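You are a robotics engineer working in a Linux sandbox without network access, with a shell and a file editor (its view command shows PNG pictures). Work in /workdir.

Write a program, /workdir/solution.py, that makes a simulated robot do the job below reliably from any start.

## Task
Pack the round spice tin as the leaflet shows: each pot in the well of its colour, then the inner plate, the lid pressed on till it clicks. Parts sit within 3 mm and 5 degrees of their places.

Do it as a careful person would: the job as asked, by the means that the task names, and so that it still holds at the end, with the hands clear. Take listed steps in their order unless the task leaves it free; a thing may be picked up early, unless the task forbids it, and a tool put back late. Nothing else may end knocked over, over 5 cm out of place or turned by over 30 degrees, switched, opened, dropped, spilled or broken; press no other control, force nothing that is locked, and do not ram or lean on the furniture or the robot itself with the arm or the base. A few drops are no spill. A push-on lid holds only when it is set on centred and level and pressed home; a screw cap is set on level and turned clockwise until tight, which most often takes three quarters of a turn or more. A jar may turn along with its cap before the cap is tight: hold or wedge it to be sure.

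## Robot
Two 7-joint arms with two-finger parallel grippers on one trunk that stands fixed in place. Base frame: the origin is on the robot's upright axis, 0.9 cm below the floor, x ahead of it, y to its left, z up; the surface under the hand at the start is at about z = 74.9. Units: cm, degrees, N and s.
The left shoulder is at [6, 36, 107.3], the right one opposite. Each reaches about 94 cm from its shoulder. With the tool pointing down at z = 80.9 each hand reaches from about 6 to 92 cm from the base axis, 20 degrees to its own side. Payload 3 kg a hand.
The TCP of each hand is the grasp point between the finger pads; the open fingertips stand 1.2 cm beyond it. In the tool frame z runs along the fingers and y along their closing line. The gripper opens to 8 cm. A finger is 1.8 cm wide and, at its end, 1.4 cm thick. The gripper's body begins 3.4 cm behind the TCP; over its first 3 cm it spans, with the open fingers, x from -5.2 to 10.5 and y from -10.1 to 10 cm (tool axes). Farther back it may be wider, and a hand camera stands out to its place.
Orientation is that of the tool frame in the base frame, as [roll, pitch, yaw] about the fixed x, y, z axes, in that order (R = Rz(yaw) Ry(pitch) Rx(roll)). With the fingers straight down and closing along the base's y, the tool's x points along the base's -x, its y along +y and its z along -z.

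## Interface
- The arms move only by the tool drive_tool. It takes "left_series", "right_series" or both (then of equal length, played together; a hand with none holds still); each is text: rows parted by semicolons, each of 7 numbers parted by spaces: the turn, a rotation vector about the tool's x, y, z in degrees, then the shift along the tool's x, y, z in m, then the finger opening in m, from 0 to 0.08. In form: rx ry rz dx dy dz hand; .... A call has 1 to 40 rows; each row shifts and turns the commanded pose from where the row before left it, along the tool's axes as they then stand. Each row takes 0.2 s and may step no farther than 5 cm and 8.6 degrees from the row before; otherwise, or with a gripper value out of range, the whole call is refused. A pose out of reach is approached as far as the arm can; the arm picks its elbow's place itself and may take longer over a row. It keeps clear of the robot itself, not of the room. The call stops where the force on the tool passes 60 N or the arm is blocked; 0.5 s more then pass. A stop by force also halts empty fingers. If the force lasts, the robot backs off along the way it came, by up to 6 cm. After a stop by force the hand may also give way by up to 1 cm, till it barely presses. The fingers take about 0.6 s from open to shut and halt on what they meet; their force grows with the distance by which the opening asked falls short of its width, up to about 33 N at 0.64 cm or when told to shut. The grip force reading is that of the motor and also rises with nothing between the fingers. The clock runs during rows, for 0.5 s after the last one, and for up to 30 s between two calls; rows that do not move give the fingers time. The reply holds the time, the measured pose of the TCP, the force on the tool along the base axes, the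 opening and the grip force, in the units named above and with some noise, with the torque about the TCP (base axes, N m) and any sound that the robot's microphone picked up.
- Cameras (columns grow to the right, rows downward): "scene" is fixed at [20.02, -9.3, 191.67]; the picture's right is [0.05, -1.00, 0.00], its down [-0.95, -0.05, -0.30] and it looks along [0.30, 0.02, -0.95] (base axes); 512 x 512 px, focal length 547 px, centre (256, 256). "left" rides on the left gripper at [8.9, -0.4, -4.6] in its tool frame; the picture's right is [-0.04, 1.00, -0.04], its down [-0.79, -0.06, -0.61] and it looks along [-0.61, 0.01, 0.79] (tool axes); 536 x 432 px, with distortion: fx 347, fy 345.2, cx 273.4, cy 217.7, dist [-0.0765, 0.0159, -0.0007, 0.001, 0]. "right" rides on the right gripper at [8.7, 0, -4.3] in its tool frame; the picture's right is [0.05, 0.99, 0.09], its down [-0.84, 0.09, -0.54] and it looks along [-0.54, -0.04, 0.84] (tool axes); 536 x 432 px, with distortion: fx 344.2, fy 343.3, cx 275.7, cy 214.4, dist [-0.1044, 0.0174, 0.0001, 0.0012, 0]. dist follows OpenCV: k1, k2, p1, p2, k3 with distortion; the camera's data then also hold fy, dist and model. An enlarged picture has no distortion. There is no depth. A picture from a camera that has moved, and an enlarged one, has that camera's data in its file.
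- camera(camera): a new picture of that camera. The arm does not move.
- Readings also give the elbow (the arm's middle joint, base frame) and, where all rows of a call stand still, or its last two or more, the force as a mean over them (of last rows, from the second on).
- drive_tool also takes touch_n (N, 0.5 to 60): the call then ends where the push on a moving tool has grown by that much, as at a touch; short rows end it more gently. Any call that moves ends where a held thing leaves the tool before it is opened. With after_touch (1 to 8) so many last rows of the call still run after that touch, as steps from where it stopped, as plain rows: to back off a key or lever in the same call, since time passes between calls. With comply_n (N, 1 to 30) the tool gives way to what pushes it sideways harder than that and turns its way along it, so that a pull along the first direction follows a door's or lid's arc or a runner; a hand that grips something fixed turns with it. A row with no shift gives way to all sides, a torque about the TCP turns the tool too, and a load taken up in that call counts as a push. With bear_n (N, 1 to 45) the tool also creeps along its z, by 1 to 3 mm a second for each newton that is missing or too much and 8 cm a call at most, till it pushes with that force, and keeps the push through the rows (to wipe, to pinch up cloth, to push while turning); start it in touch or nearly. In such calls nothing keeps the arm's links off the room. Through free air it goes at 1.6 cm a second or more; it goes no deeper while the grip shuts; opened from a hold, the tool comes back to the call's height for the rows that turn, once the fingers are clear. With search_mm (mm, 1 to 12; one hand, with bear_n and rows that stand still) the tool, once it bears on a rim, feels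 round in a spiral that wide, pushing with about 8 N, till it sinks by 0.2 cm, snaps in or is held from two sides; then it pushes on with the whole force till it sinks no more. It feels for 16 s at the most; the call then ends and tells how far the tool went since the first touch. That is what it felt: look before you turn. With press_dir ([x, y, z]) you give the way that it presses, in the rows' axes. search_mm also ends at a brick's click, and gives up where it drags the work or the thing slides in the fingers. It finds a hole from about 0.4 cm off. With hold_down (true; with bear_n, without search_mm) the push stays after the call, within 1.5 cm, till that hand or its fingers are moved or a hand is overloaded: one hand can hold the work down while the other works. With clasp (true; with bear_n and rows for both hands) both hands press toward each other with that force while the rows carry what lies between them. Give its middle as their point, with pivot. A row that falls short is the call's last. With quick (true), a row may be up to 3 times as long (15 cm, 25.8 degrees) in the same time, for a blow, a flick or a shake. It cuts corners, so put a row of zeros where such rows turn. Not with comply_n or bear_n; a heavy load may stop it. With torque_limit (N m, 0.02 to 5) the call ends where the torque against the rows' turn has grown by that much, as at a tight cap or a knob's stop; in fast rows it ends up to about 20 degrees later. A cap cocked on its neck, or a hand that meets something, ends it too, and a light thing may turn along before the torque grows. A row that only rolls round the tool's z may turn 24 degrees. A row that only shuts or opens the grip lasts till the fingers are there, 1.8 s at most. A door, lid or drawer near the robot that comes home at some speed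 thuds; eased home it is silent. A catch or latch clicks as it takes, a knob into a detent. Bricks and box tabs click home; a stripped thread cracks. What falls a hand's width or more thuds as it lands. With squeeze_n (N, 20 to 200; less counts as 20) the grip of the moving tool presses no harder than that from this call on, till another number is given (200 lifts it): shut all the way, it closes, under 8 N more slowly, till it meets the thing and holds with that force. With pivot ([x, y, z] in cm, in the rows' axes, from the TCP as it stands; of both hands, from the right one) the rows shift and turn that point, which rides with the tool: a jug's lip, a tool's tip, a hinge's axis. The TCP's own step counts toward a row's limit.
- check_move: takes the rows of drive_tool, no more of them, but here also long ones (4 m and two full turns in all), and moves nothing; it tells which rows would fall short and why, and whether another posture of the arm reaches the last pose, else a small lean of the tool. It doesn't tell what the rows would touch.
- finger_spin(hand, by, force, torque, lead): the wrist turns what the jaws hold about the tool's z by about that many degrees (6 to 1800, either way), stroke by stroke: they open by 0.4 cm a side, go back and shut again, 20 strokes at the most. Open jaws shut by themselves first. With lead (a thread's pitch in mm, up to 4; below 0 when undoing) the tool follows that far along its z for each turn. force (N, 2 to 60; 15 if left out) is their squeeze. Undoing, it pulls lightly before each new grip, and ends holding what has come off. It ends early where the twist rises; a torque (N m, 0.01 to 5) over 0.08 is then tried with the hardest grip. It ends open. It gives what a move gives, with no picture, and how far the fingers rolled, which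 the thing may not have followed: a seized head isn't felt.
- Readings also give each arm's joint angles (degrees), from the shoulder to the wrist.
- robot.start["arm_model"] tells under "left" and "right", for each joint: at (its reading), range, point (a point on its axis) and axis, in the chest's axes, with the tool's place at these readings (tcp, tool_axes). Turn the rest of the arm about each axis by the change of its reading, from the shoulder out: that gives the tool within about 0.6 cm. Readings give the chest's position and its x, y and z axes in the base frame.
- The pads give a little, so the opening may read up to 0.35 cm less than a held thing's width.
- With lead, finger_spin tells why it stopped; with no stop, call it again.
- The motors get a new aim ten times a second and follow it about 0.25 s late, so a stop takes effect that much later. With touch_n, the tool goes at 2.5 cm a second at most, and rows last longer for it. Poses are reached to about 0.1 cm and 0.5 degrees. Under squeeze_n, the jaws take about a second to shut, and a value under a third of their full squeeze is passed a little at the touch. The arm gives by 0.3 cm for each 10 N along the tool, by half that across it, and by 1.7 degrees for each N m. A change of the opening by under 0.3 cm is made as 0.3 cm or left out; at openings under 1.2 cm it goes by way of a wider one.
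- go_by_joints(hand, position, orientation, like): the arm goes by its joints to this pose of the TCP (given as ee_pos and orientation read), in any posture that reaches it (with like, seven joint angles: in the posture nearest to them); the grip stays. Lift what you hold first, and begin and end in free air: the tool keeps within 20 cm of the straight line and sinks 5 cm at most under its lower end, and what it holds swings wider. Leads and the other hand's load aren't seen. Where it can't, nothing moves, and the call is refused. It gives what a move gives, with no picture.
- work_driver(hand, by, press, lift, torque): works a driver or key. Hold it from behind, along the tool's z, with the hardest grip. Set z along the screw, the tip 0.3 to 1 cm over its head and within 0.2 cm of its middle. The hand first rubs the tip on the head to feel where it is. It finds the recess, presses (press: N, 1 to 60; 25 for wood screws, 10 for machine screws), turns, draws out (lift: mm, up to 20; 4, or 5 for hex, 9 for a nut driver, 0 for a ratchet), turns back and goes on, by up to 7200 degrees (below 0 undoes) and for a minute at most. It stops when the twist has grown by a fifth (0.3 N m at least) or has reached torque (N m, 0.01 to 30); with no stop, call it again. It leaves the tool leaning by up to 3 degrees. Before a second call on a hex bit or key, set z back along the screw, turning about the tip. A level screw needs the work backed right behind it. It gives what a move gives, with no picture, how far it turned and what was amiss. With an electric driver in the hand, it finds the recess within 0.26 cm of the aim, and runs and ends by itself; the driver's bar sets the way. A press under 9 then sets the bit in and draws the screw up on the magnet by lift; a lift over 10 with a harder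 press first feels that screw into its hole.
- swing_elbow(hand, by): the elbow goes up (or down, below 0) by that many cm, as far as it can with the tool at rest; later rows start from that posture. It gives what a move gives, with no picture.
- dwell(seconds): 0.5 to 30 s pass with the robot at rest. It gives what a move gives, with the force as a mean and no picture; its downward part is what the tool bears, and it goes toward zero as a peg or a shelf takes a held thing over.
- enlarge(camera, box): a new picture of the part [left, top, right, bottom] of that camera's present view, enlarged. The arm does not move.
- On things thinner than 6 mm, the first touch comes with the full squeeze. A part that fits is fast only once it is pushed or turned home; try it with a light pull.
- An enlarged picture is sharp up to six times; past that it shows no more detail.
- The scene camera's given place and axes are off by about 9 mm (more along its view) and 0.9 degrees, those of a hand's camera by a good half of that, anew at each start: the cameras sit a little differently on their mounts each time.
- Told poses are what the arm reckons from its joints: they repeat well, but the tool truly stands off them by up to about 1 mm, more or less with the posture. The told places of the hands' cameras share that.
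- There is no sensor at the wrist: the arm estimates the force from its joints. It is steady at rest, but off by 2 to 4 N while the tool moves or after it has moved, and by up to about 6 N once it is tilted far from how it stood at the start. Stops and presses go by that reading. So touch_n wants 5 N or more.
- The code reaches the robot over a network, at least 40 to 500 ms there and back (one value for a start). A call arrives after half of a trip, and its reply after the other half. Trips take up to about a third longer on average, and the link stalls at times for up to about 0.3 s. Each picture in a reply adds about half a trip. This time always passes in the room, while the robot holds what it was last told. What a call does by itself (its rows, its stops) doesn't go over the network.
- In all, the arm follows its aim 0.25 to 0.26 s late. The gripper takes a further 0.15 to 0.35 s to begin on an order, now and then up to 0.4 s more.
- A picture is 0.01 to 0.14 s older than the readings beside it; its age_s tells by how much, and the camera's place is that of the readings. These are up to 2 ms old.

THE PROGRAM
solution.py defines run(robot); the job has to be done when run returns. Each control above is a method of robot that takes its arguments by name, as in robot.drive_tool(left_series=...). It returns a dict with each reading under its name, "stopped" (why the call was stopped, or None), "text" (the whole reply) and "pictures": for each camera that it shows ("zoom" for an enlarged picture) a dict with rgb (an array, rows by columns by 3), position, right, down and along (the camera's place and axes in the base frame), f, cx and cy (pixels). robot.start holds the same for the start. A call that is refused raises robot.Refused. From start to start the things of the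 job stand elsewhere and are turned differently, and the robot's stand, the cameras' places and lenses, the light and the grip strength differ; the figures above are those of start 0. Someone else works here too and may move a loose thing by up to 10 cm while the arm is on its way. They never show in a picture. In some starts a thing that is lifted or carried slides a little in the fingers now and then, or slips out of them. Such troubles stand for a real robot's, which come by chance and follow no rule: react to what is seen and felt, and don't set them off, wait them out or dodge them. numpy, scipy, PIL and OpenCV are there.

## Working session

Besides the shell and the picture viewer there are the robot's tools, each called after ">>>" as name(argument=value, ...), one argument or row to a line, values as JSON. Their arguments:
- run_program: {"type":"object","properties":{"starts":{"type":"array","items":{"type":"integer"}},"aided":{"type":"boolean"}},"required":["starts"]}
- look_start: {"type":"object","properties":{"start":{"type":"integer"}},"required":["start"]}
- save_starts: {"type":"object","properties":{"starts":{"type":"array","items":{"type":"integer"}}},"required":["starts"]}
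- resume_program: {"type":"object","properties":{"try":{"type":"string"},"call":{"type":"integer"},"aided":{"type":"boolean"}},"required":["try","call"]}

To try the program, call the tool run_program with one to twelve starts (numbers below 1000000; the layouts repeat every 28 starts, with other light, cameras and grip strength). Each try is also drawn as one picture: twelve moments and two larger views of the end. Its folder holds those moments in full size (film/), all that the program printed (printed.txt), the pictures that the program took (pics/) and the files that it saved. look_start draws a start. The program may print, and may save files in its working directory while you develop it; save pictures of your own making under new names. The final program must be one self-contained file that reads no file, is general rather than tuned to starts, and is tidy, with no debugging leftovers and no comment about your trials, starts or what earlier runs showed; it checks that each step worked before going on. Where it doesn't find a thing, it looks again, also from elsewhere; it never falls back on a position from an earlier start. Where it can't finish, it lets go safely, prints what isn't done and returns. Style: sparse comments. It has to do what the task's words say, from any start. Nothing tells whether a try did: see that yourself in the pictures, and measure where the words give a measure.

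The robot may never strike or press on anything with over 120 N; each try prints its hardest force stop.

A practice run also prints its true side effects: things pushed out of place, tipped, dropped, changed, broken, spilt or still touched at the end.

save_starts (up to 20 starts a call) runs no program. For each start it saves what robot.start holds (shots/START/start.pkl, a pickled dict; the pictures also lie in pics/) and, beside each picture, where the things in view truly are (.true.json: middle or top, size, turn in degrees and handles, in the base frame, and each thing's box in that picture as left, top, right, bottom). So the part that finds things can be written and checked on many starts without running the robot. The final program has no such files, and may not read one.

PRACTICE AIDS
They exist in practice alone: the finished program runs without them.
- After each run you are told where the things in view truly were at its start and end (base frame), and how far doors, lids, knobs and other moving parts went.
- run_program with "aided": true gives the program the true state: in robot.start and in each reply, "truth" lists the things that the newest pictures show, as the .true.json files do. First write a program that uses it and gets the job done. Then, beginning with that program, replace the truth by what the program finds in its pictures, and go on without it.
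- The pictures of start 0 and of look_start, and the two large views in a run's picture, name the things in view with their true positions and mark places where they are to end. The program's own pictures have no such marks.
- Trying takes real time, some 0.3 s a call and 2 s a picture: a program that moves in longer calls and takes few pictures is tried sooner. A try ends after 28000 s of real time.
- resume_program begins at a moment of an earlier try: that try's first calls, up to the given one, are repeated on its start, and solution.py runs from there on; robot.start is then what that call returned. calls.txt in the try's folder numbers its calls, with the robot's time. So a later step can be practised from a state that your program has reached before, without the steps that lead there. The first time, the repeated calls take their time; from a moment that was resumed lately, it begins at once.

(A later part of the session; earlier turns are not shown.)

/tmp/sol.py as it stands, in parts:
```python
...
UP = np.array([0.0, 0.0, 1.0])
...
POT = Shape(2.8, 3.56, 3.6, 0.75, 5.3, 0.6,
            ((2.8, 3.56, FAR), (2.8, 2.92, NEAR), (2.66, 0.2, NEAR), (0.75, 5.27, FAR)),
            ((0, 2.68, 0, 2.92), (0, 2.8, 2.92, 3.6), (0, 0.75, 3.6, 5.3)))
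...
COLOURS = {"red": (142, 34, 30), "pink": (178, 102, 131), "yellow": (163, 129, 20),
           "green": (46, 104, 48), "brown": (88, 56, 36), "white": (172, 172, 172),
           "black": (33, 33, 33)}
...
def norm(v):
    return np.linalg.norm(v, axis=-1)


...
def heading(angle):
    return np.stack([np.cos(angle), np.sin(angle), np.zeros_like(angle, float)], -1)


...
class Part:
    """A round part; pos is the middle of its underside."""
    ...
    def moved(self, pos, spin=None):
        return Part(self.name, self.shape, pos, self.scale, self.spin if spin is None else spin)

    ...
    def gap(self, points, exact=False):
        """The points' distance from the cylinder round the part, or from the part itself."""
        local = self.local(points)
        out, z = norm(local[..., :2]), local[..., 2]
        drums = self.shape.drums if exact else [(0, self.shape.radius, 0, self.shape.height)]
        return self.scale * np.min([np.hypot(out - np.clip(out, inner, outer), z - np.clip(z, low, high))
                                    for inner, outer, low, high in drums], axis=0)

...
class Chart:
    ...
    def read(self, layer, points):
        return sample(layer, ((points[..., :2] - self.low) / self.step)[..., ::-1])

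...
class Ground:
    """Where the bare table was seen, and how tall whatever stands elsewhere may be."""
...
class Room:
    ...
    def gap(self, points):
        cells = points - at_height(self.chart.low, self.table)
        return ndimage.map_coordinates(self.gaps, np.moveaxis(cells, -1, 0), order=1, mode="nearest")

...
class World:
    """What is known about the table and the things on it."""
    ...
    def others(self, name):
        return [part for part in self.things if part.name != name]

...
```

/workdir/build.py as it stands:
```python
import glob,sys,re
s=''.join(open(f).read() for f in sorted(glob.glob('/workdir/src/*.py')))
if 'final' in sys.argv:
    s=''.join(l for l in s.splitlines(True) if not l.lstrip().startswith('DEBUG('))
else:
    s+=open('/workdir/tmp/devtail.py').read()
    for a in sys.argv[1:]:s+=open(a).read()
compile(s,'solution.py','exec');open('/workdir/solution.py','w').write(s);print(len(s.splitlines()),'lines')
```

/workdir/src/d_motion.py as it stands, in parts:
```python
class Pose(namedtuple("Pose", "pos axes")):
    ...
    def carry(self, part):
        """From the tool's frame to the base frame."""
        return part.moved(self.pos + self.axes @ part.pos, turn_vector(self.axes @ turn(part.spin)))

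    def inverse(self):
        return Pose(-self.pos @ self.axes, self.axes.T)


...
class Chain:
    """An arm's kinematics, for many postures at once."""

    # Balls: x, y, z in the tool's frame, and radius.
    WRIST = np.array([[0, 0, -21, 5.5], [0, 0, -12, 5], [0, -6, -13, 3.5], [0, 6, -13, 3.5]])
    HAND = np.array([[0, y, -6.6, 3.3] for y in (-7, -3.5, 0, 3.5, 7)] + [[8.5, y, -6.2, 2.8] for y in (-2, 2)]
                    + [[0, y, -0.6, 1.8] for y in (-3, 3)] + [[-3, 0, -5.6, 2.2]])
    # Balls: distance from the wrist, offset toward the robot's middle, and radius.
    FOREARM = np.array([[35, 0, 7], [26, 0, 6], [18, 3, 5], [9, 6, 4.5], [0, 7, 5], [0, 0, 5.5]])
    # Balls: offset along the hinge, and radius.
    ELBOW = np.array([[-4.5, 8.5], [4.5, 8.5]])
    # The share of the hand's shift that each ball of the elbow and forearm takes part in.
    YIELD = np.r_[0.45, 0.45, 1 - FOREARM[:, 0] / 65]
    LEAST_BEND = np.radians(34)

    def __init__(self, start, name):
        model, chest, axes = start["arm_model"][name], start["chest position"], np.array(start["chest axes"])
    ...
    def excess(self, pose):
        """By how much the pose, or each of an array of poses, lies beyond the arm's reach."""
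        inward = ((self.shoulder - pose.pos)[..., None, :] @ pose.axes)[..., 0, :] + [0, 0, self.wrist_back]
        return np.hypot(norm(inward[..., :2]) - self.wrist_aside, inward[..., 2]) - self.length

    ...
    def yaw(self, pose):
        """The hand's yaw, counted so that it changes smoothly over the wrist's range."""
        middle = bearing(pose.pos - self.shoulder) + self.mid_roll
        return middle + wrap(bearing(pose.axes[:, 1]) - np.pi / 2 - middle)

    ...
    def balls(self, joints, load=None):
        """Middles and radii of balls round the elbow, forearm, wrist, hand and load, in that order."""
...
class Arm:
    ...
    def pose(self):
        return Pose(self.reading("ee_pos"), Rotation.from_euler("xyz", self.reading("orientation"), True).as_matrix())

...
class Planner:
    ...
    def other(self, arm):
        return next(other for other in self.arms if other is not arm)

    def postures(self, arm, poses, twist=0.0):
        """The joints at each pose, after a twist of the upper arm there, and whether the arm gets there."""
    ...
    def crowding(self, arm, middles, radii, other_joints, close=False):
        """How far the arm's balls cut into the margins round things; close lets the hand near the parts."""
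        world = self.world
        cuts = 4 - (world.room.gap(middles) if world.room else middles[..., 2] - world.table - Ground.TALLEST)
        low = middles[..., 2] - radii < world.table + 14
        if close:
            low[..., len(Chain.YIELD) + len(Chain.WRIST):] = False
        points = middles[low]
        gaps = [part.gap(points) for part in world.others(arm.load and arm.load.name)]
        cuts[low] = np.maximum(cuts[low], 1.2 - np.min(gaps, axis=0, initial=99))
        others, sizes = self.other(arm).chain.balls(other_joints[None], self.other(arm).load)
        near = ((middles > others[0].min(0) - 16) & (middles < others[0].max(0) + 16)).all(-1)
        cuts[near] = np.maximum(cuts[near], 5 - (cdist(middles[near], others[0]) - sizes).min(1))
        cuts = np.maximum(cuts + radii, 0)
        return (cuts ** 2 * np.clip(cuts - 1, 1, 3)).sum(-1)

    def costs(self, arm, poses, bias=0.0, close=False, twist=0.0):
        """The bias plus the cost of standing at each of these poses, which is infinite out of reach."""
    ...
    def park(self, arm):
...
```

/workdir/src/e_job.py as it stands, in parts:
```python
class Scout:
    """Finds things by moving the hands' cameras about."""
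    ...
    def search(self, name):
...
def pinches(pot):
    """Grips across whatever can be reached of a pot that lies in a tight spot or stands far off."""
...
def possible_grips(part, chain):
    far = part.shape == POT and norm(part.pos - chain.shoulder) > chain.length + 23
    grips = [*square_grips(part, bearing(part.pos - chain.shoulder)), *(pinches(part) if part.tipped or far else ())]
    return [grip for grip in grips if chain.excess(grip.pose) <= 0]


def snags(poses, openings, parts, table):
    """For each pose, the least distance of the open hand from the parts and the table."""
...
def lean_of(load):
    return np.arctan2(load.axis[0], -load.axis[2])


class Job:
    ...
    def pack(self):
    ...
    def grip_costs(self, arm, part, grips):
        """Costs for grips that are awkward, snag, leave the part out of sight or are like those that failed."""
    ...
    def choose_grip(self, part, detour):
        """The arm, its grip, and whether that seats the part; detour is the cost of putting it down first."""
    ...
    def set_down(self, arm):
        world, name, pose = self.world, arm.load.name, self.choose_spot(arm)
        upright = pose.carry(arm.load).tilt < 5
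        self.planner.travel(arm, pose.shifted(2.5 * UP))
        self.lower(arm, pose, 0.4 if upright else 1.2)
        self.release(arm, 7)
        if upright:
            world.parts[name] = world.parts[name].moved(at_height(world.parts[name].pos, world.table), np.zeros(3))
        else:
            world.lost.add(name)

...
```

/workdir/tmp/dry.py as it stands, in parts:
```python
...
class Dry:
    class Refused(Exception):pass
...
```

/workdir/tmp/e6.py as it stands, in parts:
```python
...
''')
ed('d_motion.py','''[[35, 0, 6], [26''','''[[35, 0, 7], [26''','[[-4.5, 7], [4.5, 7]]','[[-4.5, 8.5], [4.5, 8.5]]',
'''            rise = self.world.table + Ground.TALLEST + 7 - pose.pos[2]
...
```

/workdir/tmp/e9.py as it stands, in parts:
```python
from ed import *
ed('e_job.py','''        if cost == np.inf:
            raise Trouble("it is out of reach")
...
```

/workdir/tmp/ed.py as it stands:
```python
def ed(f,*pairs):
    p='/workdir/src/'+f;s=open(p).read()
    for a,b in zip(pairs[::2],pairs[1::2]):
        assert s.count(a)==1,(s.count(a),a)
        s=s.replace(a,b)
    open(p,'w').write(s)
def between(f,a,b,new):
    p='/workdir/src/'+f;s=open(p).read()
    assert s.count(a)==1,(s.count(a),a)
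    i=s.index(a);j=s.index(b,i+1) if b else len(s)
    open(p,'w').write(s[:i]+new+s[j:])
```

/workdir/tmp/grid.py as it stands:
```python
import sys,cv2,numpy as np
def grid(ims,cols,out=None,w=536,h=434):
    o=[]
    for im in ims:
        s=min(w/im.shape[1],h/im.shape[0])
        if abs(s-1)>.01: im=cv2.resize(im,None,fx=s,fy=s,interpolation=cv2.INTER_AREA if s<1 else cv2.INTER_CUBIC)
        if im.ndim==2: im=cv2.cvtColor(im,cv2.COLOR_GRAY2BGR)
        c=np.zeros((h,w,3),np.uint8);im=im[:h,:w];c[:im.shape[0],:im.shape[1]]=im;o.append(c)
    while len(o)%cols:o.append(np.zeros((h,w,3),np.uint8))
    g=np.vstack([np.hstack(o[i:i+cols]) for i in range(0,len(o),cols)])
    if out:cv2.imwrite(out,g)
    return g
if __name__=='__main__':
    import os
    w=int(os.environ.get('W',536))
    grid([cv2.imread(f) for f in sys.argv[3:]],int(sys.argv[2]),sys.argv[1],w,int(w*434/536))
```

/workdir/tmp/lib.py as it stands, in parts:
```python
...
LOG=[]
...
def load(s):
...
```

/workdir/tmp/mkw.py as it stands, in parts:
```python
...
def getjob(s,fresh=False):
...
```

```bash
cd /workdir/tmp; cat > a10.py <<'E'
from lib import *
job=pickle.load(open('job_018_start52_84.pkl','rb'));W=job.world
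for a in job.arms:a.chain.length=71.79
for xy in [(89.9,-1.7),(90.8,-1.7),(98,-36)]:
    part=W.parts['green']=W.parts['green'].moved([*xy,W.table]);t=time.time()
    P=list(pinches(part));ex=np.array([a.chain.excess(g.pose) for g in P]);k=ex.argmin();print(xy,len(P),'pinch least excess',ex[k],P[k].pose.pos-part.pos,P[k].width,P[k].cost)
    G=possible_grips(part,a.chain)
    if not G:continue
    gc=job.grip_costs(a,part,G);pc=job.planner.costs(a,[g.pose for g in G],0.,True)
    for k in np.argsort(gc+np.minimum(pc,999))[:4]:
        J,ok=job.planner.postures(a,[G[k].pose]);m,r=a.chain.balls(J)
        print('  ',G[k].pose.pos-part.pos,'%.0f %.0f %.0f'%(G[k].cost,gc[k],pc[k]),ok,np.degrees(J[0]).round(),'room',(W.room.gap(m[0])-r).min().round(1),(W.room.gap(m[0])-r).argmin(),'tin',(W.parts['tin'].gap(m[0])-r)[:12].min().round(1),(W.parts['tin'].gap(m[0])-r)[:12].argmin())
E
python3 a10.py
```

```text
(89.9, -1.7) 7980 pinch least excess -0.5294790999331838 [-1.6  -0.58  3.42] 5.387796407398055 84.61513036656682
   [-0.89 -0.11  5.32] 26 62 13 [ True] [  20.   86.    5.   33.  -39.   21. -137.] room 5.8 20 tin -1.4 6
   [-0.83 -0.34  5.32] 26 126 9 [ True] [  13.   87.   21.   36.  -38.   15. -164.] room 5.0 20 tin -0.8 6
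   [-0.89 -0.11  5.26] 27 145 36 [ True] [  23.   87.   -8.   34.  -51.   10. -115.] room 5.8 20 tin -2.1 6
   [-1.7   0.    3.42] 77 138 59 [ True] [  23.   88.   -1.   31.  -41.   24. -124.] room 6.0 20 tin -3.0 6
(90.8, -1.7) 7980 pinch least excess 0.26697089070366076 [-1.6  -0.58  3.42] 5.387796407398055 84.61513036656682
(98, -36) 7980 pinch least excess 0.7670354541265709 [-1.7   0.    3.42] 5.3617467394045235 76.95381311406612
```

```bash
cd /workdir/tmp; cat > x.py <<'E'
import glob,re,numpy as np
for f in sorted(glob.glob('/workdir/runs/01[2-9]*/log.txt')):
    L=open(f).read().splitlines();done=set();last=None
    for i,l in enumerate(L):
        m=re.search(r'TROUBLE (\w+) (.*)',l)
        if not m:continue
        n=m[1]
        if n not in done and "isn't where" in m[2]:
            g=[x for x in L[:i] if ' grasp '+n in x]
            d=[x for x in L[:i] if ' drive ' in x][-1];to=[x for x in L[i:] if re.search(r' (fallen|see) '+n,x) and 'fallen' in x]
            if len(g)==1 and to:
                v=lambda x,k=0:np.array(re.findall(r'\[([-\d. ]+)\]',x)[k].split(),float)
                try:
                    p,z=v(d),v(g[0]);t=v(max(to[:3],key=lambda x:float(x.split()[4])));a=p+z*(t[2]+5.2-p[2])/z[2]
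                except Exception as e:continue
                s=lambda q:np.hypot(q[0]-6,abs(q[1])-36)
                print(f.split('/')[3],n,a[:2].round(0),t[:2].round(0),'moved %.1f  r %.1f->%.1f shoulder %.1f->%.1f'%(np.hypot(*(a-t)[:2]),np.hypot(*a[:2]),np.hypot(*t[:2]),s(a),s(t)))
        done.add(n)
E
python3 x.py
```

```text
015_start28 brown [86. 27.] [94. 24.] moved 8.3  r 90.2->97.1 shoulder 80.6->88.8
017_start45 pink [79.  1.] [73. -2.] moved 7.1  r 79.4->73.1 shoulder 81.5->74.9
017_start46 brown [62. 62.] [62. 67.] moved 5.2  r 87.8->91.5 shoulder 62.0->64.3
017_start48 plate [ 50. -39.] [ 54. -41.] moved 5.1  r 62.9->68.0 shoulder 43.8->48.3
018_start49 yellow [74. 21.] [71. 26.] moved 6.2  r 77.0->75.4 shoulder 69.9->65.6
018_start52 green [88.  7.] [90. -2.] moved 8.5  r 88.4->90.0 shoulder 87.2->90.7
018_start54 green [ 76. -22.] [ 78. -14.] moved 7.6  r 79.2->79.7 shoulder 71.6->75.6
```

```bash
cd /workdir; cat > tmp/res.py <<'E'


# resumed tries: pots that aren't on the table are taken to be in their wells
_fp=World.find_parts;_gone=[]
def _f(self,views):
    m=_fp(self,views)
    for n in COLOURS:
        if n not in self.parts:_gone.append(n);self.parts[n]=Part(n,POT,self.parts['tin'].pos-30*UP,self.scale)
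    return []
World.find_parts=_f
_st=Scout.study_tin
def _s(self):
    _st(self)
    for n in _gone:self.world.pack(n)
Scout.study_tin=_s
_adv=Job.advance
def _a(self,name):
    if len(self.world.packed)>len(_gone):raise self.arms[0].robot.Refused('enough')
    _adv(self,name)
Job.advance=_a
E
python3 build.py tmp/res.py; sed -n '64,72p' runs/018_start52/calls.txt | cut -c1-80
```

```text
2038 lines
64 149.8 s drive_tool
65 158.3 s drive_tool
66 158.6 s camera
67 160.1 s drive_tool
68 164.4 s drive_tool
69 164.6 s camera
70 168.9 s drive_tool
71 169.1 s camera
72 172.7 s drive_tool
```

>>> resume_program(
  try="018_start52",
  call=69,
  aided=true,
)

```text
start 52: the program ran to its end; ended at 611 s after 154 calls; force stops 0; side effects: none; picture: runs/019_start52/film.png
truly, at the start (base frame, cm): round spice tin middle [68.9, 2.7, 78.6], turned -112.0 degrees; salt pot middle [84.9, -31.1, 77.0], turned -8.0 degrees; rock salt pot middle [81.4, -40.7, 77.0], turned 49.0 degrees; chilli pot middle [91.4, 42.3, 77.0], turned -21.0 degrees; fennel pot middle [88.1, 6.6, 77.0], turned 9.0 degrees; ajwain pot middle [66.7, -48.8, 77.0], turned 122.0 degrees; turmeric pot middle [82.4, 22.3, 77.0], turned 57.0 degrees; mustard pot middle [81.9, -20.7, 77.0], turned 58.0 degrees; brass inner plate middle [57.1, 26.8, 75.4], turned -129.0 degrees; spice tin lid middle [62.2, -24.3, 75.9], turned 85.0 degrees; steel tumbler middle [79.3, 50.9, 79.0], turned 59.0 degrees
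truly, at the end (base frame, cm): round spice tin middle [71.9, 6.8, 78.6], turned -114.0 degrees; salt pot middle [71.8, 6.7, 77.5], turned 16.0 degrees; rock salt pot middle [81.4, -40.7, 77.0], turned 49.0 degrees; chilli pot middle [91.4, 42.3, 77.0], turned -21.0 degrees; fennel pot middle [78.0, 7.4, 77.5], turned -52.0 degrees; ajwain pot middle [66.7, -48.8, 77.0], turned 122.0 degrees; turmeric pot middle [82.4, 22.3, 77.0], turned 57.0 degrees; mustard pot middle [81.9, -20.7, 77.0], turned 58.0 degrees; brass inner plate middle [57.1, 26.8, 75.4], turned -129.0 degrees; spice tin lid middle [62.2, -24.3, 75.9], turned 85.0 degrees
green pot: the hand met something; looking again
green pot: the hand met something; looking again
green pot: the tin has been moved; looking again
green pot: the right arm stopped short; looking again
Stopped: enough.
Not packed: red pot, pink pot, yellow pot, brown pot, black pot, plate, lid.
```

```bash
cd /workdir/tmp; n=$(grep -m1 " grasp" ../runs/019_start52/log.txt | awk '{print $1}'); bash lg 019_start52 $n 135 'route|look|^ *[0-9]+ L|posture left' | cut -c1-200 | awk '!/ R [0-9]+ .* (9[5-9]|1[0-9][0-9])\.[0-9]+\] \[/ || /TOUCH|leant/' | head -60
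```

```text
 55 order ['white', 'green', 'red', 'pink', 'black', 'yellow', 'brown'] True
 55 grasp green 79.01 right 187.26 [0.70 0.09 -0.71] [0.71 0.00 -0.71] 1.45 26.17 0.00 False
 56 R 37 [83.58 -2.51 85.24] [-0.05 -0.06 -0.03] [0.50 -3.50 -0.30] 3.27
 57  see green 0.92 0.82 [-0.12 0.02 -0.00] err[-0.09 0.07 0.07] tilt 0
 58 R 4 [86.90 -2.03 81.87] [-0.02 -0.03 0.03] [0.50 -1.50 -1.60] 3.27
 59  see green 0.89 0.70 [0.03 -0.02 0.00] err[-0.06 0.05 0.07] tilt 0
 60 R 9 [87.90 -1.95 81.16] [-1.05 -0.19 1.34] [-1.10 -1.00 0.30] 3.27 row 6: the arm was blocked (forearm on something outside)['the right forearm leant on something, up to 19 N',
 60 TROUBLE green the hand met something
 61 R 5 [87.92 -1.94 90.54] [0.02 0.01 0.04] [-0.50 -2.50 -1.10] 3.27 ['stops so far: 1']
 63  tin 0.85 0.91 [0.06 0.06 0.00] err[0.02 0.04 0.11] tilt 0
 65   posture right [0.80 -28.70 1.60 116.50 0.70 91.90 2.00]
 71  fallen green 3 2.59 [89.93 -1.64 74.51] 0.12 err[0.03 0.06 0.07] tilt 0
 71 grasp green 154.26 right 187.27 [0.70 0.09 -0.71] [0.71 0.00 -0.71] 1.45 26.17 0.00 False
 72 R 20 [83.55 -2.43 85.33] [-0.08 0.01 0.06] [0.10 -2.40 -1.40] 3.27 ['stops so far: 1']
 73  see green 0.93 0.81 [-0.08 -0.00 -0.00] err[-0.05 0.06 0.07] tilt 0
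 74 R 4 [87.03 -2.05 81.83] [0.07 -0.04 -0.01] [-0.20 -2.30 -0.70] 3.27 ['stops so far: 1']
 75  see green 0.91 0.71 [0.00 0.01 0.00] err[-0.04 0.08 0.07] tilt 0
 76 R 9 [89.61 -1.76 82.04] [0.64 -0.02 2.22] [-0.90 -2.10 -2.00] 3.27 row 9: the arm was blocked (forearm on something outside)['the right forearm leant on something, up to 66 N',
 76 TROUBLE green the hand met something
 77 R 5 [89.69 -1.77 90.28] [0.08 -0.01 -0.22] [0.00 -1.30 -1.00] 3.27 ['the right forearm leant on something, up to 7 N', 'hardest press of base, trunk or arm so far: 65 N', 'stop
 79  tin 0.05 0.12 [0.58 -0.46 0.00] err[-1.60 -3.01 0.11] tilt 0
 79  tin 0.91 0.85 [2.21 2.61 0.00] err[0.03 0.05 0.11] tilt 0
 85  fallen green 3 2.56 [89.96 -1.65 74.53] 0.56 err[0.03 0.05 0.10] tilt 0
 85 grasp green 336.23 right 187.26 [0.70 0.09 -0.71] [0.71 0.00 -0.71] 1.45 26.17 0.00 False
 86 R 21 [83.65 -2.43 85.30] [0.03 0.02 0.03] [0.00 -1.30 0.00] 3.27 ['hardest press of base, trunk or arm so far: 65 N', 'stops so far: 2']
 87  see green 0.92 0.80 [-0.05 -0.00 -0.00] err[-0.02 0.05 0.07] tilt 0
 88 R 4 [86.98 -1.98 81.78] [-0.00 0.04 -0.06] [-1.10 -3.60 -0.50] 3.27 ['hardest press of base, trunk or arm so far: 65 N', 'stops so far: 2']
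 89  see green 0.91 0.74 [-0.04 -0.00 0.00] err[-0.06 0.05 0.07] tilt 0
 90 R 8 [89.09 -1.91 80.39] [0.14 -0.15 0.57] [-0.20 -3.40 -0.50] 3.27 ['the right forearm leant on something, up to 18 N', 'hardest press of base, trunk or arm so far: 65 N', 'sto
 91 R 3 [89.14 -1.93 80.28] [0.05 -0.02 -0.11] [-0.10 -2.60 0.60] 1.38 ['the right forearm leant on something, up to 26 N', 'hardest press of base, trunk or arm so far: 65 N', 'sto
 92 R 5 [88.91 -1.80 82.29] [-0.23 0.13 -0.49] [-0.70 -2.80 -2.40] 1.38 ['the right forearm leant on something, up to 11 N', 'hardest press of base, trunk or arm so far: 65 N', 'st
 92  relay 3.75 [50.70 4.66 80.27] 45.20 0.00
 93 R 38 [50.70 4.59 82.71] [0.00 -0.07 -0.06] [-1.30 0.10 -0.20] 1.38 ['hardest press of base, trunk or arm so far: 65 N', 'stops so far: 2']
 94 R 4 [50.70 4.68 81.30] [0.00 0.02 0.03] [-0.90 -1.20 -0.80] 1.38 ['hardest press of base, trunk or arm so far: 65 N', 'stops so far: 2']
 95 R 16 [50.70 4.69 80.30] [0.00 0.03 1.23] [-0.90 -0.80 0.10] 1.38 row 10: TOUCH['hardest press of base, trunk or arm so far: 65 N', 'stops so far: 2']
 96 R 1 [50.70 4.68 80.36] [0.00 -0.01 -0.04] [-0.70 -1.20 -1.40] 1.38 ['hardest press of base, trunk or arm so far: 65 N', 'stops so far: 2']
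 97 R 3 [50.72 4.67 80.39] [0.02 -0.01 0.03] [-0.90 -0.60 -0.90] 2.40 ['hardest press of base, trunk or arm so far: 65 N', 'stops so far: 2']
 98 R 6 [48.60 9.25 85.29] [-0.06 0.04 -0.02] [-1.60 -1.20 -0.90] 2.40 ['hardest press of base, trunk or arm so far: 65 N', 'stops so far: 2']
 98 grasp green 0.68 left -35.41 [0.00 0.00 -1.00] [0.00 0.00 -1.00] 1.45 0.00 0.00 True
100 L 20 [50.96 4.08 87.22] [-0.03 0.06 -0.03] [0.90 0.70 -0.80] 3.27 ['hardest press of base, trunk or arm so far: 65 N', 'stops so far: 2']
101  see green 0.68 0.75 [0.16 -0.27 -0.00] err[-0.06 0.05 0.07] tilt 0
102 L 4 [51.19 3.78 82.38] [0.05 0.03 -0.01] [1.00 0.60 0.60] 3.27 ['hardest press of base, trunk or arm so far: 65 N', 'stops so far: 2']
103  see green 0.71 0.76 [0.00 0.01 0.00] err[-0.05 0.06 0.07] tilt 0
104 L 9 [51.14 3.64 79.53] [-0.01 -0.12 -0.01] [0.40 0.50 0.10] 3.27 ['hardest press of base, trunk or arm so far: 65 N', 'stops so far: 2']
105 L 3 [51.14 3.64 79.55] [0.00 0.00 0.02] [0.40 0.20 0.60] 1.43 ['hardest press of base, trunk or arm so far: 65 N', 'stops so far: 2']
106 L 5 [51.09 3.70 81.99] [-0.05 0.06 -0.06] [0.40 -0.30 -2.60] 1.43 ['hardest press of base, trunk or arm so far: 65 N', 'stops so far: 2']
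107 L 19 [77.21 6.17 89.73] [0.02 0.07 -0.04] [0.10 0.60 -0.90] 1.43 ['hardest press of base, trunk or arm so far: 65 N', 'stops so far: 2']
108  load 0.70 [0.07 0.00 5.05] [0.07 0.02 4.94] 0.10 err[-0.06 -0.02 0.16] tilt 1
108  tin 0.36 0.26 [0.68 0.93 0.00] err[-0.08 -0.41 0.11] tilt 0
110  tin 0.33 0.87 [0.65 1.31 0.00] err[-0.12 -0.03 0.11] tilt 0
110  tin 0.88 0.80 [0.65 1.32 0.00] err[-0.12 -0.03 0.11] tilt 0
110 TROUBLE green the tin has been moved
111 L 3 [77.23 6.19 90.72] [0.02 0.00 -0.04] [0.40 0.10 -2.70] 1.46 ['hardest press of base, trunk or arm so far: 65 N', 'stops so far: 2']
111  relay 2.71 [53.07 1.98 79.43] -0.10 0.00
112 L 30 [53.31 2.81 81.86] [0.24 0.83 -0.07] [0.80 1.30 -0.50] 1.46 ['hardest press of base, trunk or arm so far: 65 N', 'stops so far: 2']
113 L 4 [53.13 2.20 80.90] [0.06 0.22 0.47] [0.60 1.60 -0.20] 1.46 ['hardest press of base, trunk or arm so far: 65 N', 'stops so far: 2']
114 L 8 [53.08 2.19 80.80] [0.01 0.21 0.57] [0.80 1.50 -1.10] 1.46 ['hardest press of base, trunk or arm so far: 65 N', 'stops so far: 2']
115 L 19 [53.09 2.08 79.58] [0.02 0.10 1.35] [0.90 0.90 0.50] 1.46 row 12: TOUCH['hardest press of base, trunk or arm so far: 65 N', 'stops so far: 2']
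116 L 1 [53.09 2.07 79.64] [0.00 -0.01 -0.04] [0.90 0.50 -1.50] 1.46 ['hardest press of base, trunk or arm so far: 65 N', 'stops so far: 2']
117 L 3 [53.10 2.07 79.65] [0.01 0.00 0.01] [0.90 0.30 -0.60] 2.46 ['hardest press of base, trunk or arm so far: 65 N', 'stops so far: 2']
```

```bash
cd /workdir/tmp; bash lg 019_start52 107 124 'zzz' | sed "s/\['hardest.*//" | cut -c1-170 | grep -vE "^11[4-7]"; cat > x.py <<'E'
from lib import *
st,rec=pickle.load(open('/workdir/runs/019_start52/rec.pkl','rb'))
for k in (59,75,89,106,108,111,112,117,118):
    m,kw,r=rec[k];print(k+1,[l[:200] for l in r['text'].splitlines() if re.search('joint angles|reach|itself|clear',l)])
E
python3 x.py
```

```text
107 L 19 [77.21 6.17 89.73] [0.02 0.07 -0.04] [0.10 0.60 -0.90] 1.43 
108  load 0.70 [0.07 0.00 5.05] [0.07 0.02 4.94] 0.10 err[-0.06 -0.02 0.16] tilt 1
108  tin 0.36 0.26 [0.68 0.93 0.00] err[-0.08 -0.41 0.11] tilt 0
108  look [71.13 5.45 82.92] 2.13
108  route right 13 6.41 0.97 53.53
109 R 19 [50.05 -5.55 100.65] [-0.03 0.05 0.00] [-2.40 -1.30 -0.20] 2.40 
110  tin 0.33 0.87 [0.65 1.31 0.00] err[-0.12 -0.03 0.11] tilt 0
110  tin 0.88 0.80 [0.65 1.32 0.00] err[-0.12 -0.03 0.11] tilt 0
110 TROUBLE green the tin has been moved
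111 L 3 [77.23 6.19 90.72] [0.02 0.00 -0.04] [0.40 0.10 -2.70] 1.46 
111  relay 2.71 [53.07 1.98 79.43] -0.10 0.00
111  route left 20 2249.56 337.29 16.22
112 L 30 [53.31 2.81 81.86] [0.24 0.83 -0.07] [0.80 1.30 -0.50] 1.46 
113 L 4 [53.13 2.20 80.90] [0.06 0.22 0.47] [0.60 1.60 -0.20] 1.46 
118 L 6 [53.09 2.10 80.57] [0.01 0.04 -6.08] [0.80 0.20 -0.40] 2.46 
119 L 5 [53.09 2.08 80.58] [0.00 -0.02 -9.92] [0.70 0.20 -0.40] 2.46 
119  look [71.78 6.77 82.92] 0.78
119  route right 14 1449.41 215.92 53.50
120 R 21 [48.94 -5.81 100.69] [3.94 28.19 -27.31] [-0.60 -1.30 -0.70] 2.40 
120 TROUBLE green the right arm stopped short
121 L 5 [53.17 2.16 90.53] [0.08 0.08 0.03] [1.00 1.10 -1.80] 2.46 
121  look [71.78 6.77 82.92] 0.61
121  route right 14 2945.45 455.34 53.50
122 R 21 [45.08 -33.94 128.15] [0.08 0.06 0.15] [-2.00 -1.50 0.60] 2.40 
122  route left 0 0.86 0.00 35.00
123 L 9 [53.00 2.14 109.54] [-0.15 0.03 0.04] [0.50 0.30 -1.50] 2.46 
124   posture left [0.60 -28.40 1.60 116.10 0.90 92.40 1.90]
124  route left 0 1.23 0.00 53.54
60 ['left_joint angles: [5.6, -28.5, -1.9, 116.4, -1.2, 92.0, 3.6]', 'right_joint angles: [12.3, 78.8, 20.0, 45.1, -66.9, 22.1, -122.8]']
76 ['left_joint angles: [5.6, -28.5, -1.9, 116.5, -1.1, 92.0, 3.6]', 'right_joint angles: [19.9, 84.0, 4.8, 34.1, -39.7, 19.6, -135.9]']
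90 ['left_joint angles: [5.5, -28.6, -1.9, 116.5, -1.1, 92.0, 3.6]', 'right_joint angles: [19.0, 85.4, 7.9, 33.4, -44.5, 21.2, -134.4]']
107 ['left_joint angles: [21.6, 53.2, 1.9, 62.5, -1.7, 64.3, 29.7]', 'right_joint angles: [26.6, -29.9, -16.9, 115.9, -8.4, 93.0, 11.2]']
109 ['left_joint angles: [21.5, 53.2, 1.9, 62.5, -1.7, 64.4, 29.6]', 'right_joint angles: [41.3, -3.1, -6.6, 137.2, -0.5, 31.4, 0.6]']
112 ['left_joint angles: [-7.5, 37.9, 42.2, 118.5, -41.2, 39.1, 62.3]', 'left hand out of reach, approached as far as the arm can: row 28 (row 28: the arm would meet the other arm; short by 0.9 cm and 0.0 degrees)', 'right_joint angles: [41.2, -3.1, -6.6, 137.2, -0.4, 31.4, 0.5]']
113 ['left_joint angles: [-5.8, 39.2, 41.0, 117.7, -42.1, 38.5, 63.4]', 'left hand out of reach, approached as far as the arm can: row 4 (row 4: the arm would meet the other arm; short by 0.4 cm and 0.0 degrees)', 'right_joint angles: [41.2, -3.1, -6.6, 137.1, -0.4, 31.4, 0.5]']
118 ['left_joint angles: [-5.1, 39.5, 40.3, 117.6, -42.1, 38.1, 63.5]', 'left hand out of reach, approached as far as the arm can: row 1 (row 1: the arm would meet the other arm; short by 0.4 cm and 0.0 degrees)', 'right_joint angles: [41.2, -3.1, -6.6, 137.1, -0.4, 31.4, 0.5]']
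119 ['left_joint angles: [-5.1, 39.5, 40.3, 117.5, -42.1, 38.1, 63.5]', 'left hand out of reach, approached as far as the arm can: row 1 (row 1: the arm would meet the other arm; short by 2.0 cm and 0.0 degrees)', 'right_joint angles: [41.2, -3.1, -6.6, 137.1, -0.4, 31.4, 0.5]']
```

```bash
cd /workdir/tmp; cat > e.py <<'E'
from ed import *
ed('d_motion.py','cuts[low] = np.maximum(cuts[low], 1.2 - np.min(gaps, axis=0, initial=99))','cuts[low] = np.maximum(cuts[low], 4 - 3 * np.min(gaps, axis=0, initial=99))',
'''        cuts = 4 - (world.room.gap(middles) if world.room else middles[..., 2] - world.table - Ground.TALLEST)
''','''        radii = np.broadcast_to(radii, middles.shape[:-1])
        cuts = 4 + radii - (world.room.gap(middles) if world.room else middles[..., 2] - world.table - Ground.TALLEST)
''',
'''        points = middles[low]
        gaps = [part.gap(points) for''','''        gaps = [part.gap(middles[low]) - radii[low] for''',
'5 - (cdist(','5 + radii[near] - (cdist(',
'''        cuts = np.maximum(cuts + radii, 0)
        return (cuts ** 2 *''','''        return (np.maximum(cuts, 0) ** 2 *''')
ed('e_job.py','''        upright = pose.carry(arm.load).tilt < 5
''','''        upright = pose.carry(arm.load).tilt < 5
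        self.planner.park(self.planner.other(arm))
''')
E
python3 e.py; cat > a10.py <<'E'
from lib import *
job=pickle.load(open('job_018_start52_84.pkl','rb'));W=job.world
for a in job.arms:a.chain.length=71.79
tin=W.parts['tin']
for J in ([12.3, 78.8, 20.0, 45.1, -66.9, 22.1, -122.8],[19.9, 84.0, 4.8, 34.1, -39.7, 19.6, -135.9]):
    m,r=a.chain.balls(np.radians([J]));print('contact:',(tin.gap(m[0])-r)[:12].round(1))
part=W.parts['green']
G=possible_grips(part,a.chain);G=[g for g in G if g.width<2]+[g for g in G if g.width>2][::4]
for g in G:
    o=''
    for tw in (0,.45,-.45,.8,-.8):
        J,ok=job.planner.postures(a,[g.pose],tw);m,r=a.chain.balls(J);o+=' | %d j5 %4.0f %4.1f'%(ok[0],np.degrees(J[0,4]),(tin.gap(m[0])-r)[:12].min())
    print('%4.0f %3.0f c%3.0f'%(np.degrees(a.chain.yaw(g.pose)),np.degrees(lean_of(g.pose.inverse().carry(part))),g.cost),snags([g.pose],[g.opening],[tin],0).round(1),snags([g.pose],[g.opening],[part],0).round(1),o)
E
python3 a10.py | head -24
```

```text
contact: [32.9 31.5 32.2 25.  17.5  8.7  0.7  5.2  7.7  2.2  4.   6.3]
contact: [31.  28.8 29.6 22.5 15.2  6.8  0.3  4.   8.2  3.4  4.8  7.4]
 187  45 c 26 [0.1] [0.3]  | 1 j5  -39 -1.4 | 1 j5  -63 -1.4 | 1 j5   10 -1.2 | 0 j5  -83 -0.5 | 1 j5   40 -0.8
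 202  45 c 26 [-0.1] [0.3]  | 1 j5  -38 -0.8 | 1 j5  -44 -0.9 | 1 j5   44  0.1 | 1 j5  -68 -1.0 | 1 j5   68  0.3
 217  45 c 26 [-0.8] [0.3]  | 1 j5  -33  2.0 | 0 j5  -10  2.1 | 0 j5   56  4.0 | 1 j5  -40  1.8 | 0 j5   74  9.2
  22 -48 c 28 [-0.4] [0.3]  | 1 j5   17 -0.9 | 1 j5  -49 -2.1 | 1 j5   49 -0.8 | 1 j5  -73 -2.0 | 1 j5   73 -0.6
  37 -48 c 28 [-0.9] [0.3]  | 1 j5   19  0.9 | 1 j5   -5  1.2 | 1 j5   70  1.4 | 1 j5  -40  0.8 | 1 j5   91  1.5
   7 -48 c 28 [-1.2] [0.3]  | 1 j5   14 -2.4 | 1 j5  -71 -2.2 | 1 j5    5 -2.5 | 1 j5  -92 -2.2 | 1 j5   40 -2.0
 187  55 c 27 [-0.2] [0.3]  | 1 j5  -50 -2.2 | 1 j5  -87 -1.6 | 1 j5  -19 -4.2 | 1 j5 -107 -1.7 | 0 j5   34 -4.5
 202  55 c 27 [-1.3] [0.3]  | 1 j5  -46 -3.1 | 1 j5  -56 -2.8 | 0 j5   55 -3.2 | 0 j5  -82 -0.8 | 0 j5   81  1.3
 217  55 c 27 [-1.5] [0.3]  | 0 j5  -42  1.1 | 0 j5   17  1.4 | 0 j5   68  7.6 | 0 j5  -35  1.5 | 0 j5   86 10.2
 180  45 c 77 [0.] [0.4]  | 1 j5  -40 -3.0 | 1 j5  -68 -2.9 | 1 j5   -5 -3.3 | 0 j5  -87  1.8 | 1 j5   27 -3.3
 190  45 c 76 [0.] [0.4]  | 1 j5  -39 -3.6 | 1 j5  -60 -3.6 | 1 j5   15 -3.1 | 0 j5  -70  6.5 | 0 j5   45 -0.6
 200  45 c 80 [-0.6] [0.4]  | 1 j5  -38 -3.8 | 1 j5  -46 -3.9 | 1 j5   38 -2.7 | 0 j5  -72 -0.6 | 0 j5   64  0.7
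 200  45 c 74 [-0.7] [0.4]  | 1 j5  -37 -2.1 | 1 j5  -45 -2.2 | 1 j5   37 -1.2 | 0 j5  -69  0.2 | 0 j5   62  1.3
 210  45 c 73 [-1.6] [0.5]  | 1 j5  -37 -1.2 | 1 j5  -28 -0.9 | 0 j5   57 -0.5 | 0 j5  -56 -0.7 | 0 j5   79  1.2
```

```bash
cd /workdir/tmp; cat mkw.py; cat > e.py <<'E'
from ed import *
ed('d_motion.py','[9, 6, 4.5], [0, 7, 5], [0, 0, 5.5]','[8, 6, 5], [0, 7, 5.7], [0, 0, 5.5]')
E
python3 e.py; for l in $(seq 0 27); do for f in $(ls -r ../runs/01[02-8]*/rec.pkl); do s=$(echo $f | sed 's/.*start//; s/.rec.pkl//'); if [ $((s%28)) = $l ]; then echo -n "$(basename $(dirname $f)) "; break; fi; done; done | tee layouts.txt
```

```text
# world after the survey of a recorded run, with the current code -> job (kinematic only)
from lib import *
class Still:
    class Refused(Exception):pass
    def __init__(s,st):s.start=st
    def camera(s,camera):return {}
def getjob(s,fresh=False):
    st,rec=pickle.load(open(f'/workdir/runs/{s}/rec.pkl','rb'));job=Job(Still(st));f=f'/workdir/tmp/w_{s}.pkl'
    if fresh or not os.path.exists(f):
        T,V,W=load(s);W.find_parts(V[:12]);lf=Ground(V[:12],W.table).find_leaflet(W.things)
        n=int([l for l in open(f'/workdir/runs/{s}/log.txt') if l[4:8]=='tin '][0].split()[0]);V=[v for v in V if v.call<=n]
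        W.room=Room(Ground([v for v in V if v.eye[2]>W.table+38],W.table),W.things,lf);W.wells=name_wells(V,W.parts['tin']);W.leaflet=lf
        pickle.dump((W,T),open(f,'wb'))
    W,T=pickle.load(open(f,'rb'));job.world=job.planner.world=job.scout.world=W
    for a in job.arms:
        r=job.planner.rests[a];q=a.chain.follow(np.radians([0,-28,0,116,0,92,0]),Pose(np.tile(r.pos,(1,5,1)),np.tile(r.axes,(1,5,1,1))))[0][0,-1]
        a.readings.update({a.name+'_ee_pos':r.pos,a.name+'_orientation':Rotation.from_matrix(r.axes).as_euler('xyz',True),a.name+'_joint angles':np.degrees(q)})
    return job,W,T
018_start56 018_start57 018_start58 010_start3 015_start32 015_start33 012_start6 010_start7 010_start8 012_start9 012_start10 013_start11 012_start12 013_start13 017_start42 017_start43 017_start44 018_start73 017_start46 017_start47 017_start48 018_start49 017_start50 018_start79 018_start52 018_start53 018_start54 018_start55 
```

```bash
cd /workdir/tmp; grep -n "FOREARM = " ../src/d_motion.py; mkdir -p wold; mv w_0*.pkl wold/ 2>/dev/null; cat > mc.py <<'E'
# moved-part Monte Carlo: is there a grip, and how clear is it
from mkw import *
from multiprocessing import Pool
N=int(sys.argv[1])
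def one(s):
    job,W,T=getjob(s);rng=np.random.default_rng(int(s.split('start')[1]));out=[]
    for name in [*COLOURS,'plate','lid']:
        home=W.parts[name]
        for k in range(N+1):
            for _ in range(50):
                p=home.pos+(k>0)*rng.uniform(5,10)*heading(rng.uniform(0,7))
                if k==0 or (min(o.gap(p+UP) for o in W.others(name))>home.radius+1.5 and W.room.chart.read(W.room.space,p)>home.radius+1.5):break
            else:continue
            W.parts[name]=part=home.moved(p);far=min(norm((p-a.chain.shoulder)[:2]) for a in job.arms)
            try:
                a,g,d=job.choose_grip(part,12);c=LOG[-1][2]
                J,ok=job.planner.postures(a,[g.pose],g.twist);m,r=a.chain.balls(J)
                out.append((s,name,k,p[:2],far,c,d,(W.room.gap(m[0])-r).min(),(W.room.gap(m[0])-r).argmin(),min((o.gap(m[0])-r)[:12].min() for o in W.things),snags([g.pose],[g.opening],W.others(name),0)[0]))
            except Trouble:out.append((s,name,k,p[:2],far,np.inf,0,W.room.gap(p[None]+4*UP)[0],0,0,0))
        W.parts[name]=home
    return out
R=sum(Pool(2).map(one,open('layouts.txt').read().split(),1),[]);pickle.dump(R,open('mc.pkl','wb'))
f=lambda r:print(r[0][4:],r[1],r[2],r[3].round(),'far %.1f cost %.0f'%r[4:6],int(r[6]),'room %.1f (%d) parts %.1f snag %.1f'%r[7:])
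print('unmoved, cost>20');[f(r) for r in R if r[2]==0 and r[5]>20]
M=[r for r in R if r[2]];print('moved',len(M),'none',sum(r[5]==np.inf for r in M),'of which far',sum(r[5]==np.inf and r[4]>90.5 for r in M));[f(r) for r in M if r[5]>60]
E
time timeout 570 python3 mc.py 2 2>&1 | tail -50
```

```text
48:    FOREARM = np.array([[35, 0, 7], [26, 0, 6], [18, 3, 5], [8, 6, 5], [0, 7, 5.7], [0, 0, 5.5]])
real	9m30.020s
user	0m0.591s
sys	0m0.242s
```

```bash
pkill -f mc.py; cd /workdir; ls; wc -l src/*; cat build.py; cat tmp/mc.py; ls tmp | head -100
```

```text
base.py
build.py
pics
runs
shots
solution.py
src
start0
tmp
   381 src/a_core.py
   206 src/b_find.py
   121 src/b_g_fallen.py
   187 src/b_map.py
   125 src/c_world.py
   368 src/d_motion.py
   590 src/e_job.py
  1978 total
import glob,sys,re
s=''.join(open(f).read() for f in sorted(glob.glob('/workdir/src/*.py')))
if 'final' in sys.argv:
    s=''.join(l for l in s.splitlines(True) if not l.lstrip().startswith('DEBUG('))
else:
    s+=open('/workdir/tmp/devtail.py').read()
    for a in sys.argv[1:]:s+=open(a).read()
compile(s,'solution.py','exec');open('/workdir/solution.py','w').write(s);print(len(s.splitlines()),'lines')
# moved-part Monte Carlo: is there a grip, and how clear is it
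from mkw import *
from multiprocessing import Pool
N=int(sys.argv[1])
def one(s):
    job,W,T=getjob(s);rng=np.random.default_rng(int(s.split('start')[1]));out=[]
    for name in [*COLOURS,'plate','lid']:
        home=W.parts[name]
        for k in range(N+1):
            for _ in range(50):
                p=home.pos+(k>0)*rng.uniform(5,10)*heading(rng.uniform(0,7))
                if k==0 or (min(o.gap(p+UP) for o in W.others(name))>home.radius+1.5 and W.room.chart.read(W.room.space,p)>home.radius+1.5):break
            else:continue
            W.parts[name]=part=home.moved(p);far=min(norm((p-a.chain.shoulder)[:2]) for a in job.arms)
            try:
                a,g,d=job.choose_grip(part,12);c=LOG[-1][2]
                J,ok=job.planner.postures(a,[g.pose],g.twist);m,r=a.chain.balls(J)
                out.append((s,name,k,p[:2],far,c,d,(W.room.gap(m[0])-r).min(),(W.room.gap(m[0])-r).argmin(),min((o.gap(m[0])-r)[:12].min() for o in W.things),snags([g.pose],[g.opening],W.others(name),0)[0]))
            except Trouble:out.append((s,name,k,p[:2],far,np.inf,0,W.room.gap(p[None]+4*UP)[0],0,0,0))
        W.parts[name]=home
    return out
R=sum(Pool(2).map(one,open('layouts.txt').read().split(),1),[]);pickle.dump(R,open('mc.pkl','wb'))
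f=lambda r:print(r[0][4:],r[1],r[2],r[3].round(),'far %.1f cost %.0f'%r[4:6],int(r[6]),'room %.1f (%d) parts %.1f snag %.1f'%r[7:])
print('unmoved, cost>20');[f(r) for r in R if r[2]==0 and r[5]>20]
M=[r for r in R if r[2]];print('moved',len(M),'none',sum(r[5]==np.inf for r in M),'of which far',sum(r[5]==np.inf and r[4]>90.5 for r in M));[f(r) for r in M if r[5]>60]
a.py
a1.py
a10.py
a2.py
a3.py
a4.py
a5.py
a6.py
a7.py
a8.py
a9.py
cal0.pkl
cfg.py
dall
devtail.py
dry.py
dry.txt
dry_009_start0.png
dry_009_start0.txt
dry_010_start1.png
dry_010_start1.txt
dry_010_start10.png
dry_010_start10.txt
dry_010_start11.png
dry_010_start11.txt
dry_010_start12.png
dry_010_start12.txt
dry_010_start2.png
dry_010_start2.txt
dry_010_start3.png
dry_010_start3.txt
dry_010_start4.png
dry_010_start4.txt
dry_010_start5.png
dry_010_start5.txt
dry_010_start6.png
dry_010_start6.txt
dry_010_start7.png
dry_010_start7.txt
dry_010_start8.png
dry_010_start8.txt
dry_010_start9.png
dry_010_start9.txt
dry_012_start1.png
dry_012_start1.txt
dry_012_start10.png
dry_012_start10.txt
dry_012_start12.png
dry_012_start12.txt
dry_012_start2.png
dry_012_start2.txt
dry_012_start6.png
dry_012_start6.txt
dry_012_start9.png
dry_012_start9.txt
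dry_013_start15.png
dry_013_start15.txt
dry_013_start17.png
dry_013_start17.txt
e.py
e1.py
e2.py
e3.py
e4.py
e5.py
e6.py
e7.py
e8.py
e9.py
ed.py
el.py
f1.py
f1.txt
f1_1.txt
f1_2.txt
f2.py
f2.txt
f2_1.txt
f2_2.txt
f3.py
f4.py
f5.py
f6.py
f_014_start22.pkl
f_014_start23.pkl
f_014_start24.pkl
f_014_start25.pkl
fallen.bak
fc.py
fc_013_start11.pkl
fc_013_start13.pkl
fc_013_start14.pkl
fc_013_start16.pkl
fc_013_start17.pkl
fc_013_start4.pkl
fc_014_start20.pkl
fc_014_start21.pkl
fc_014_start22.pkl
fc_014_start23.pkl
fc_014_start24.pkl
```

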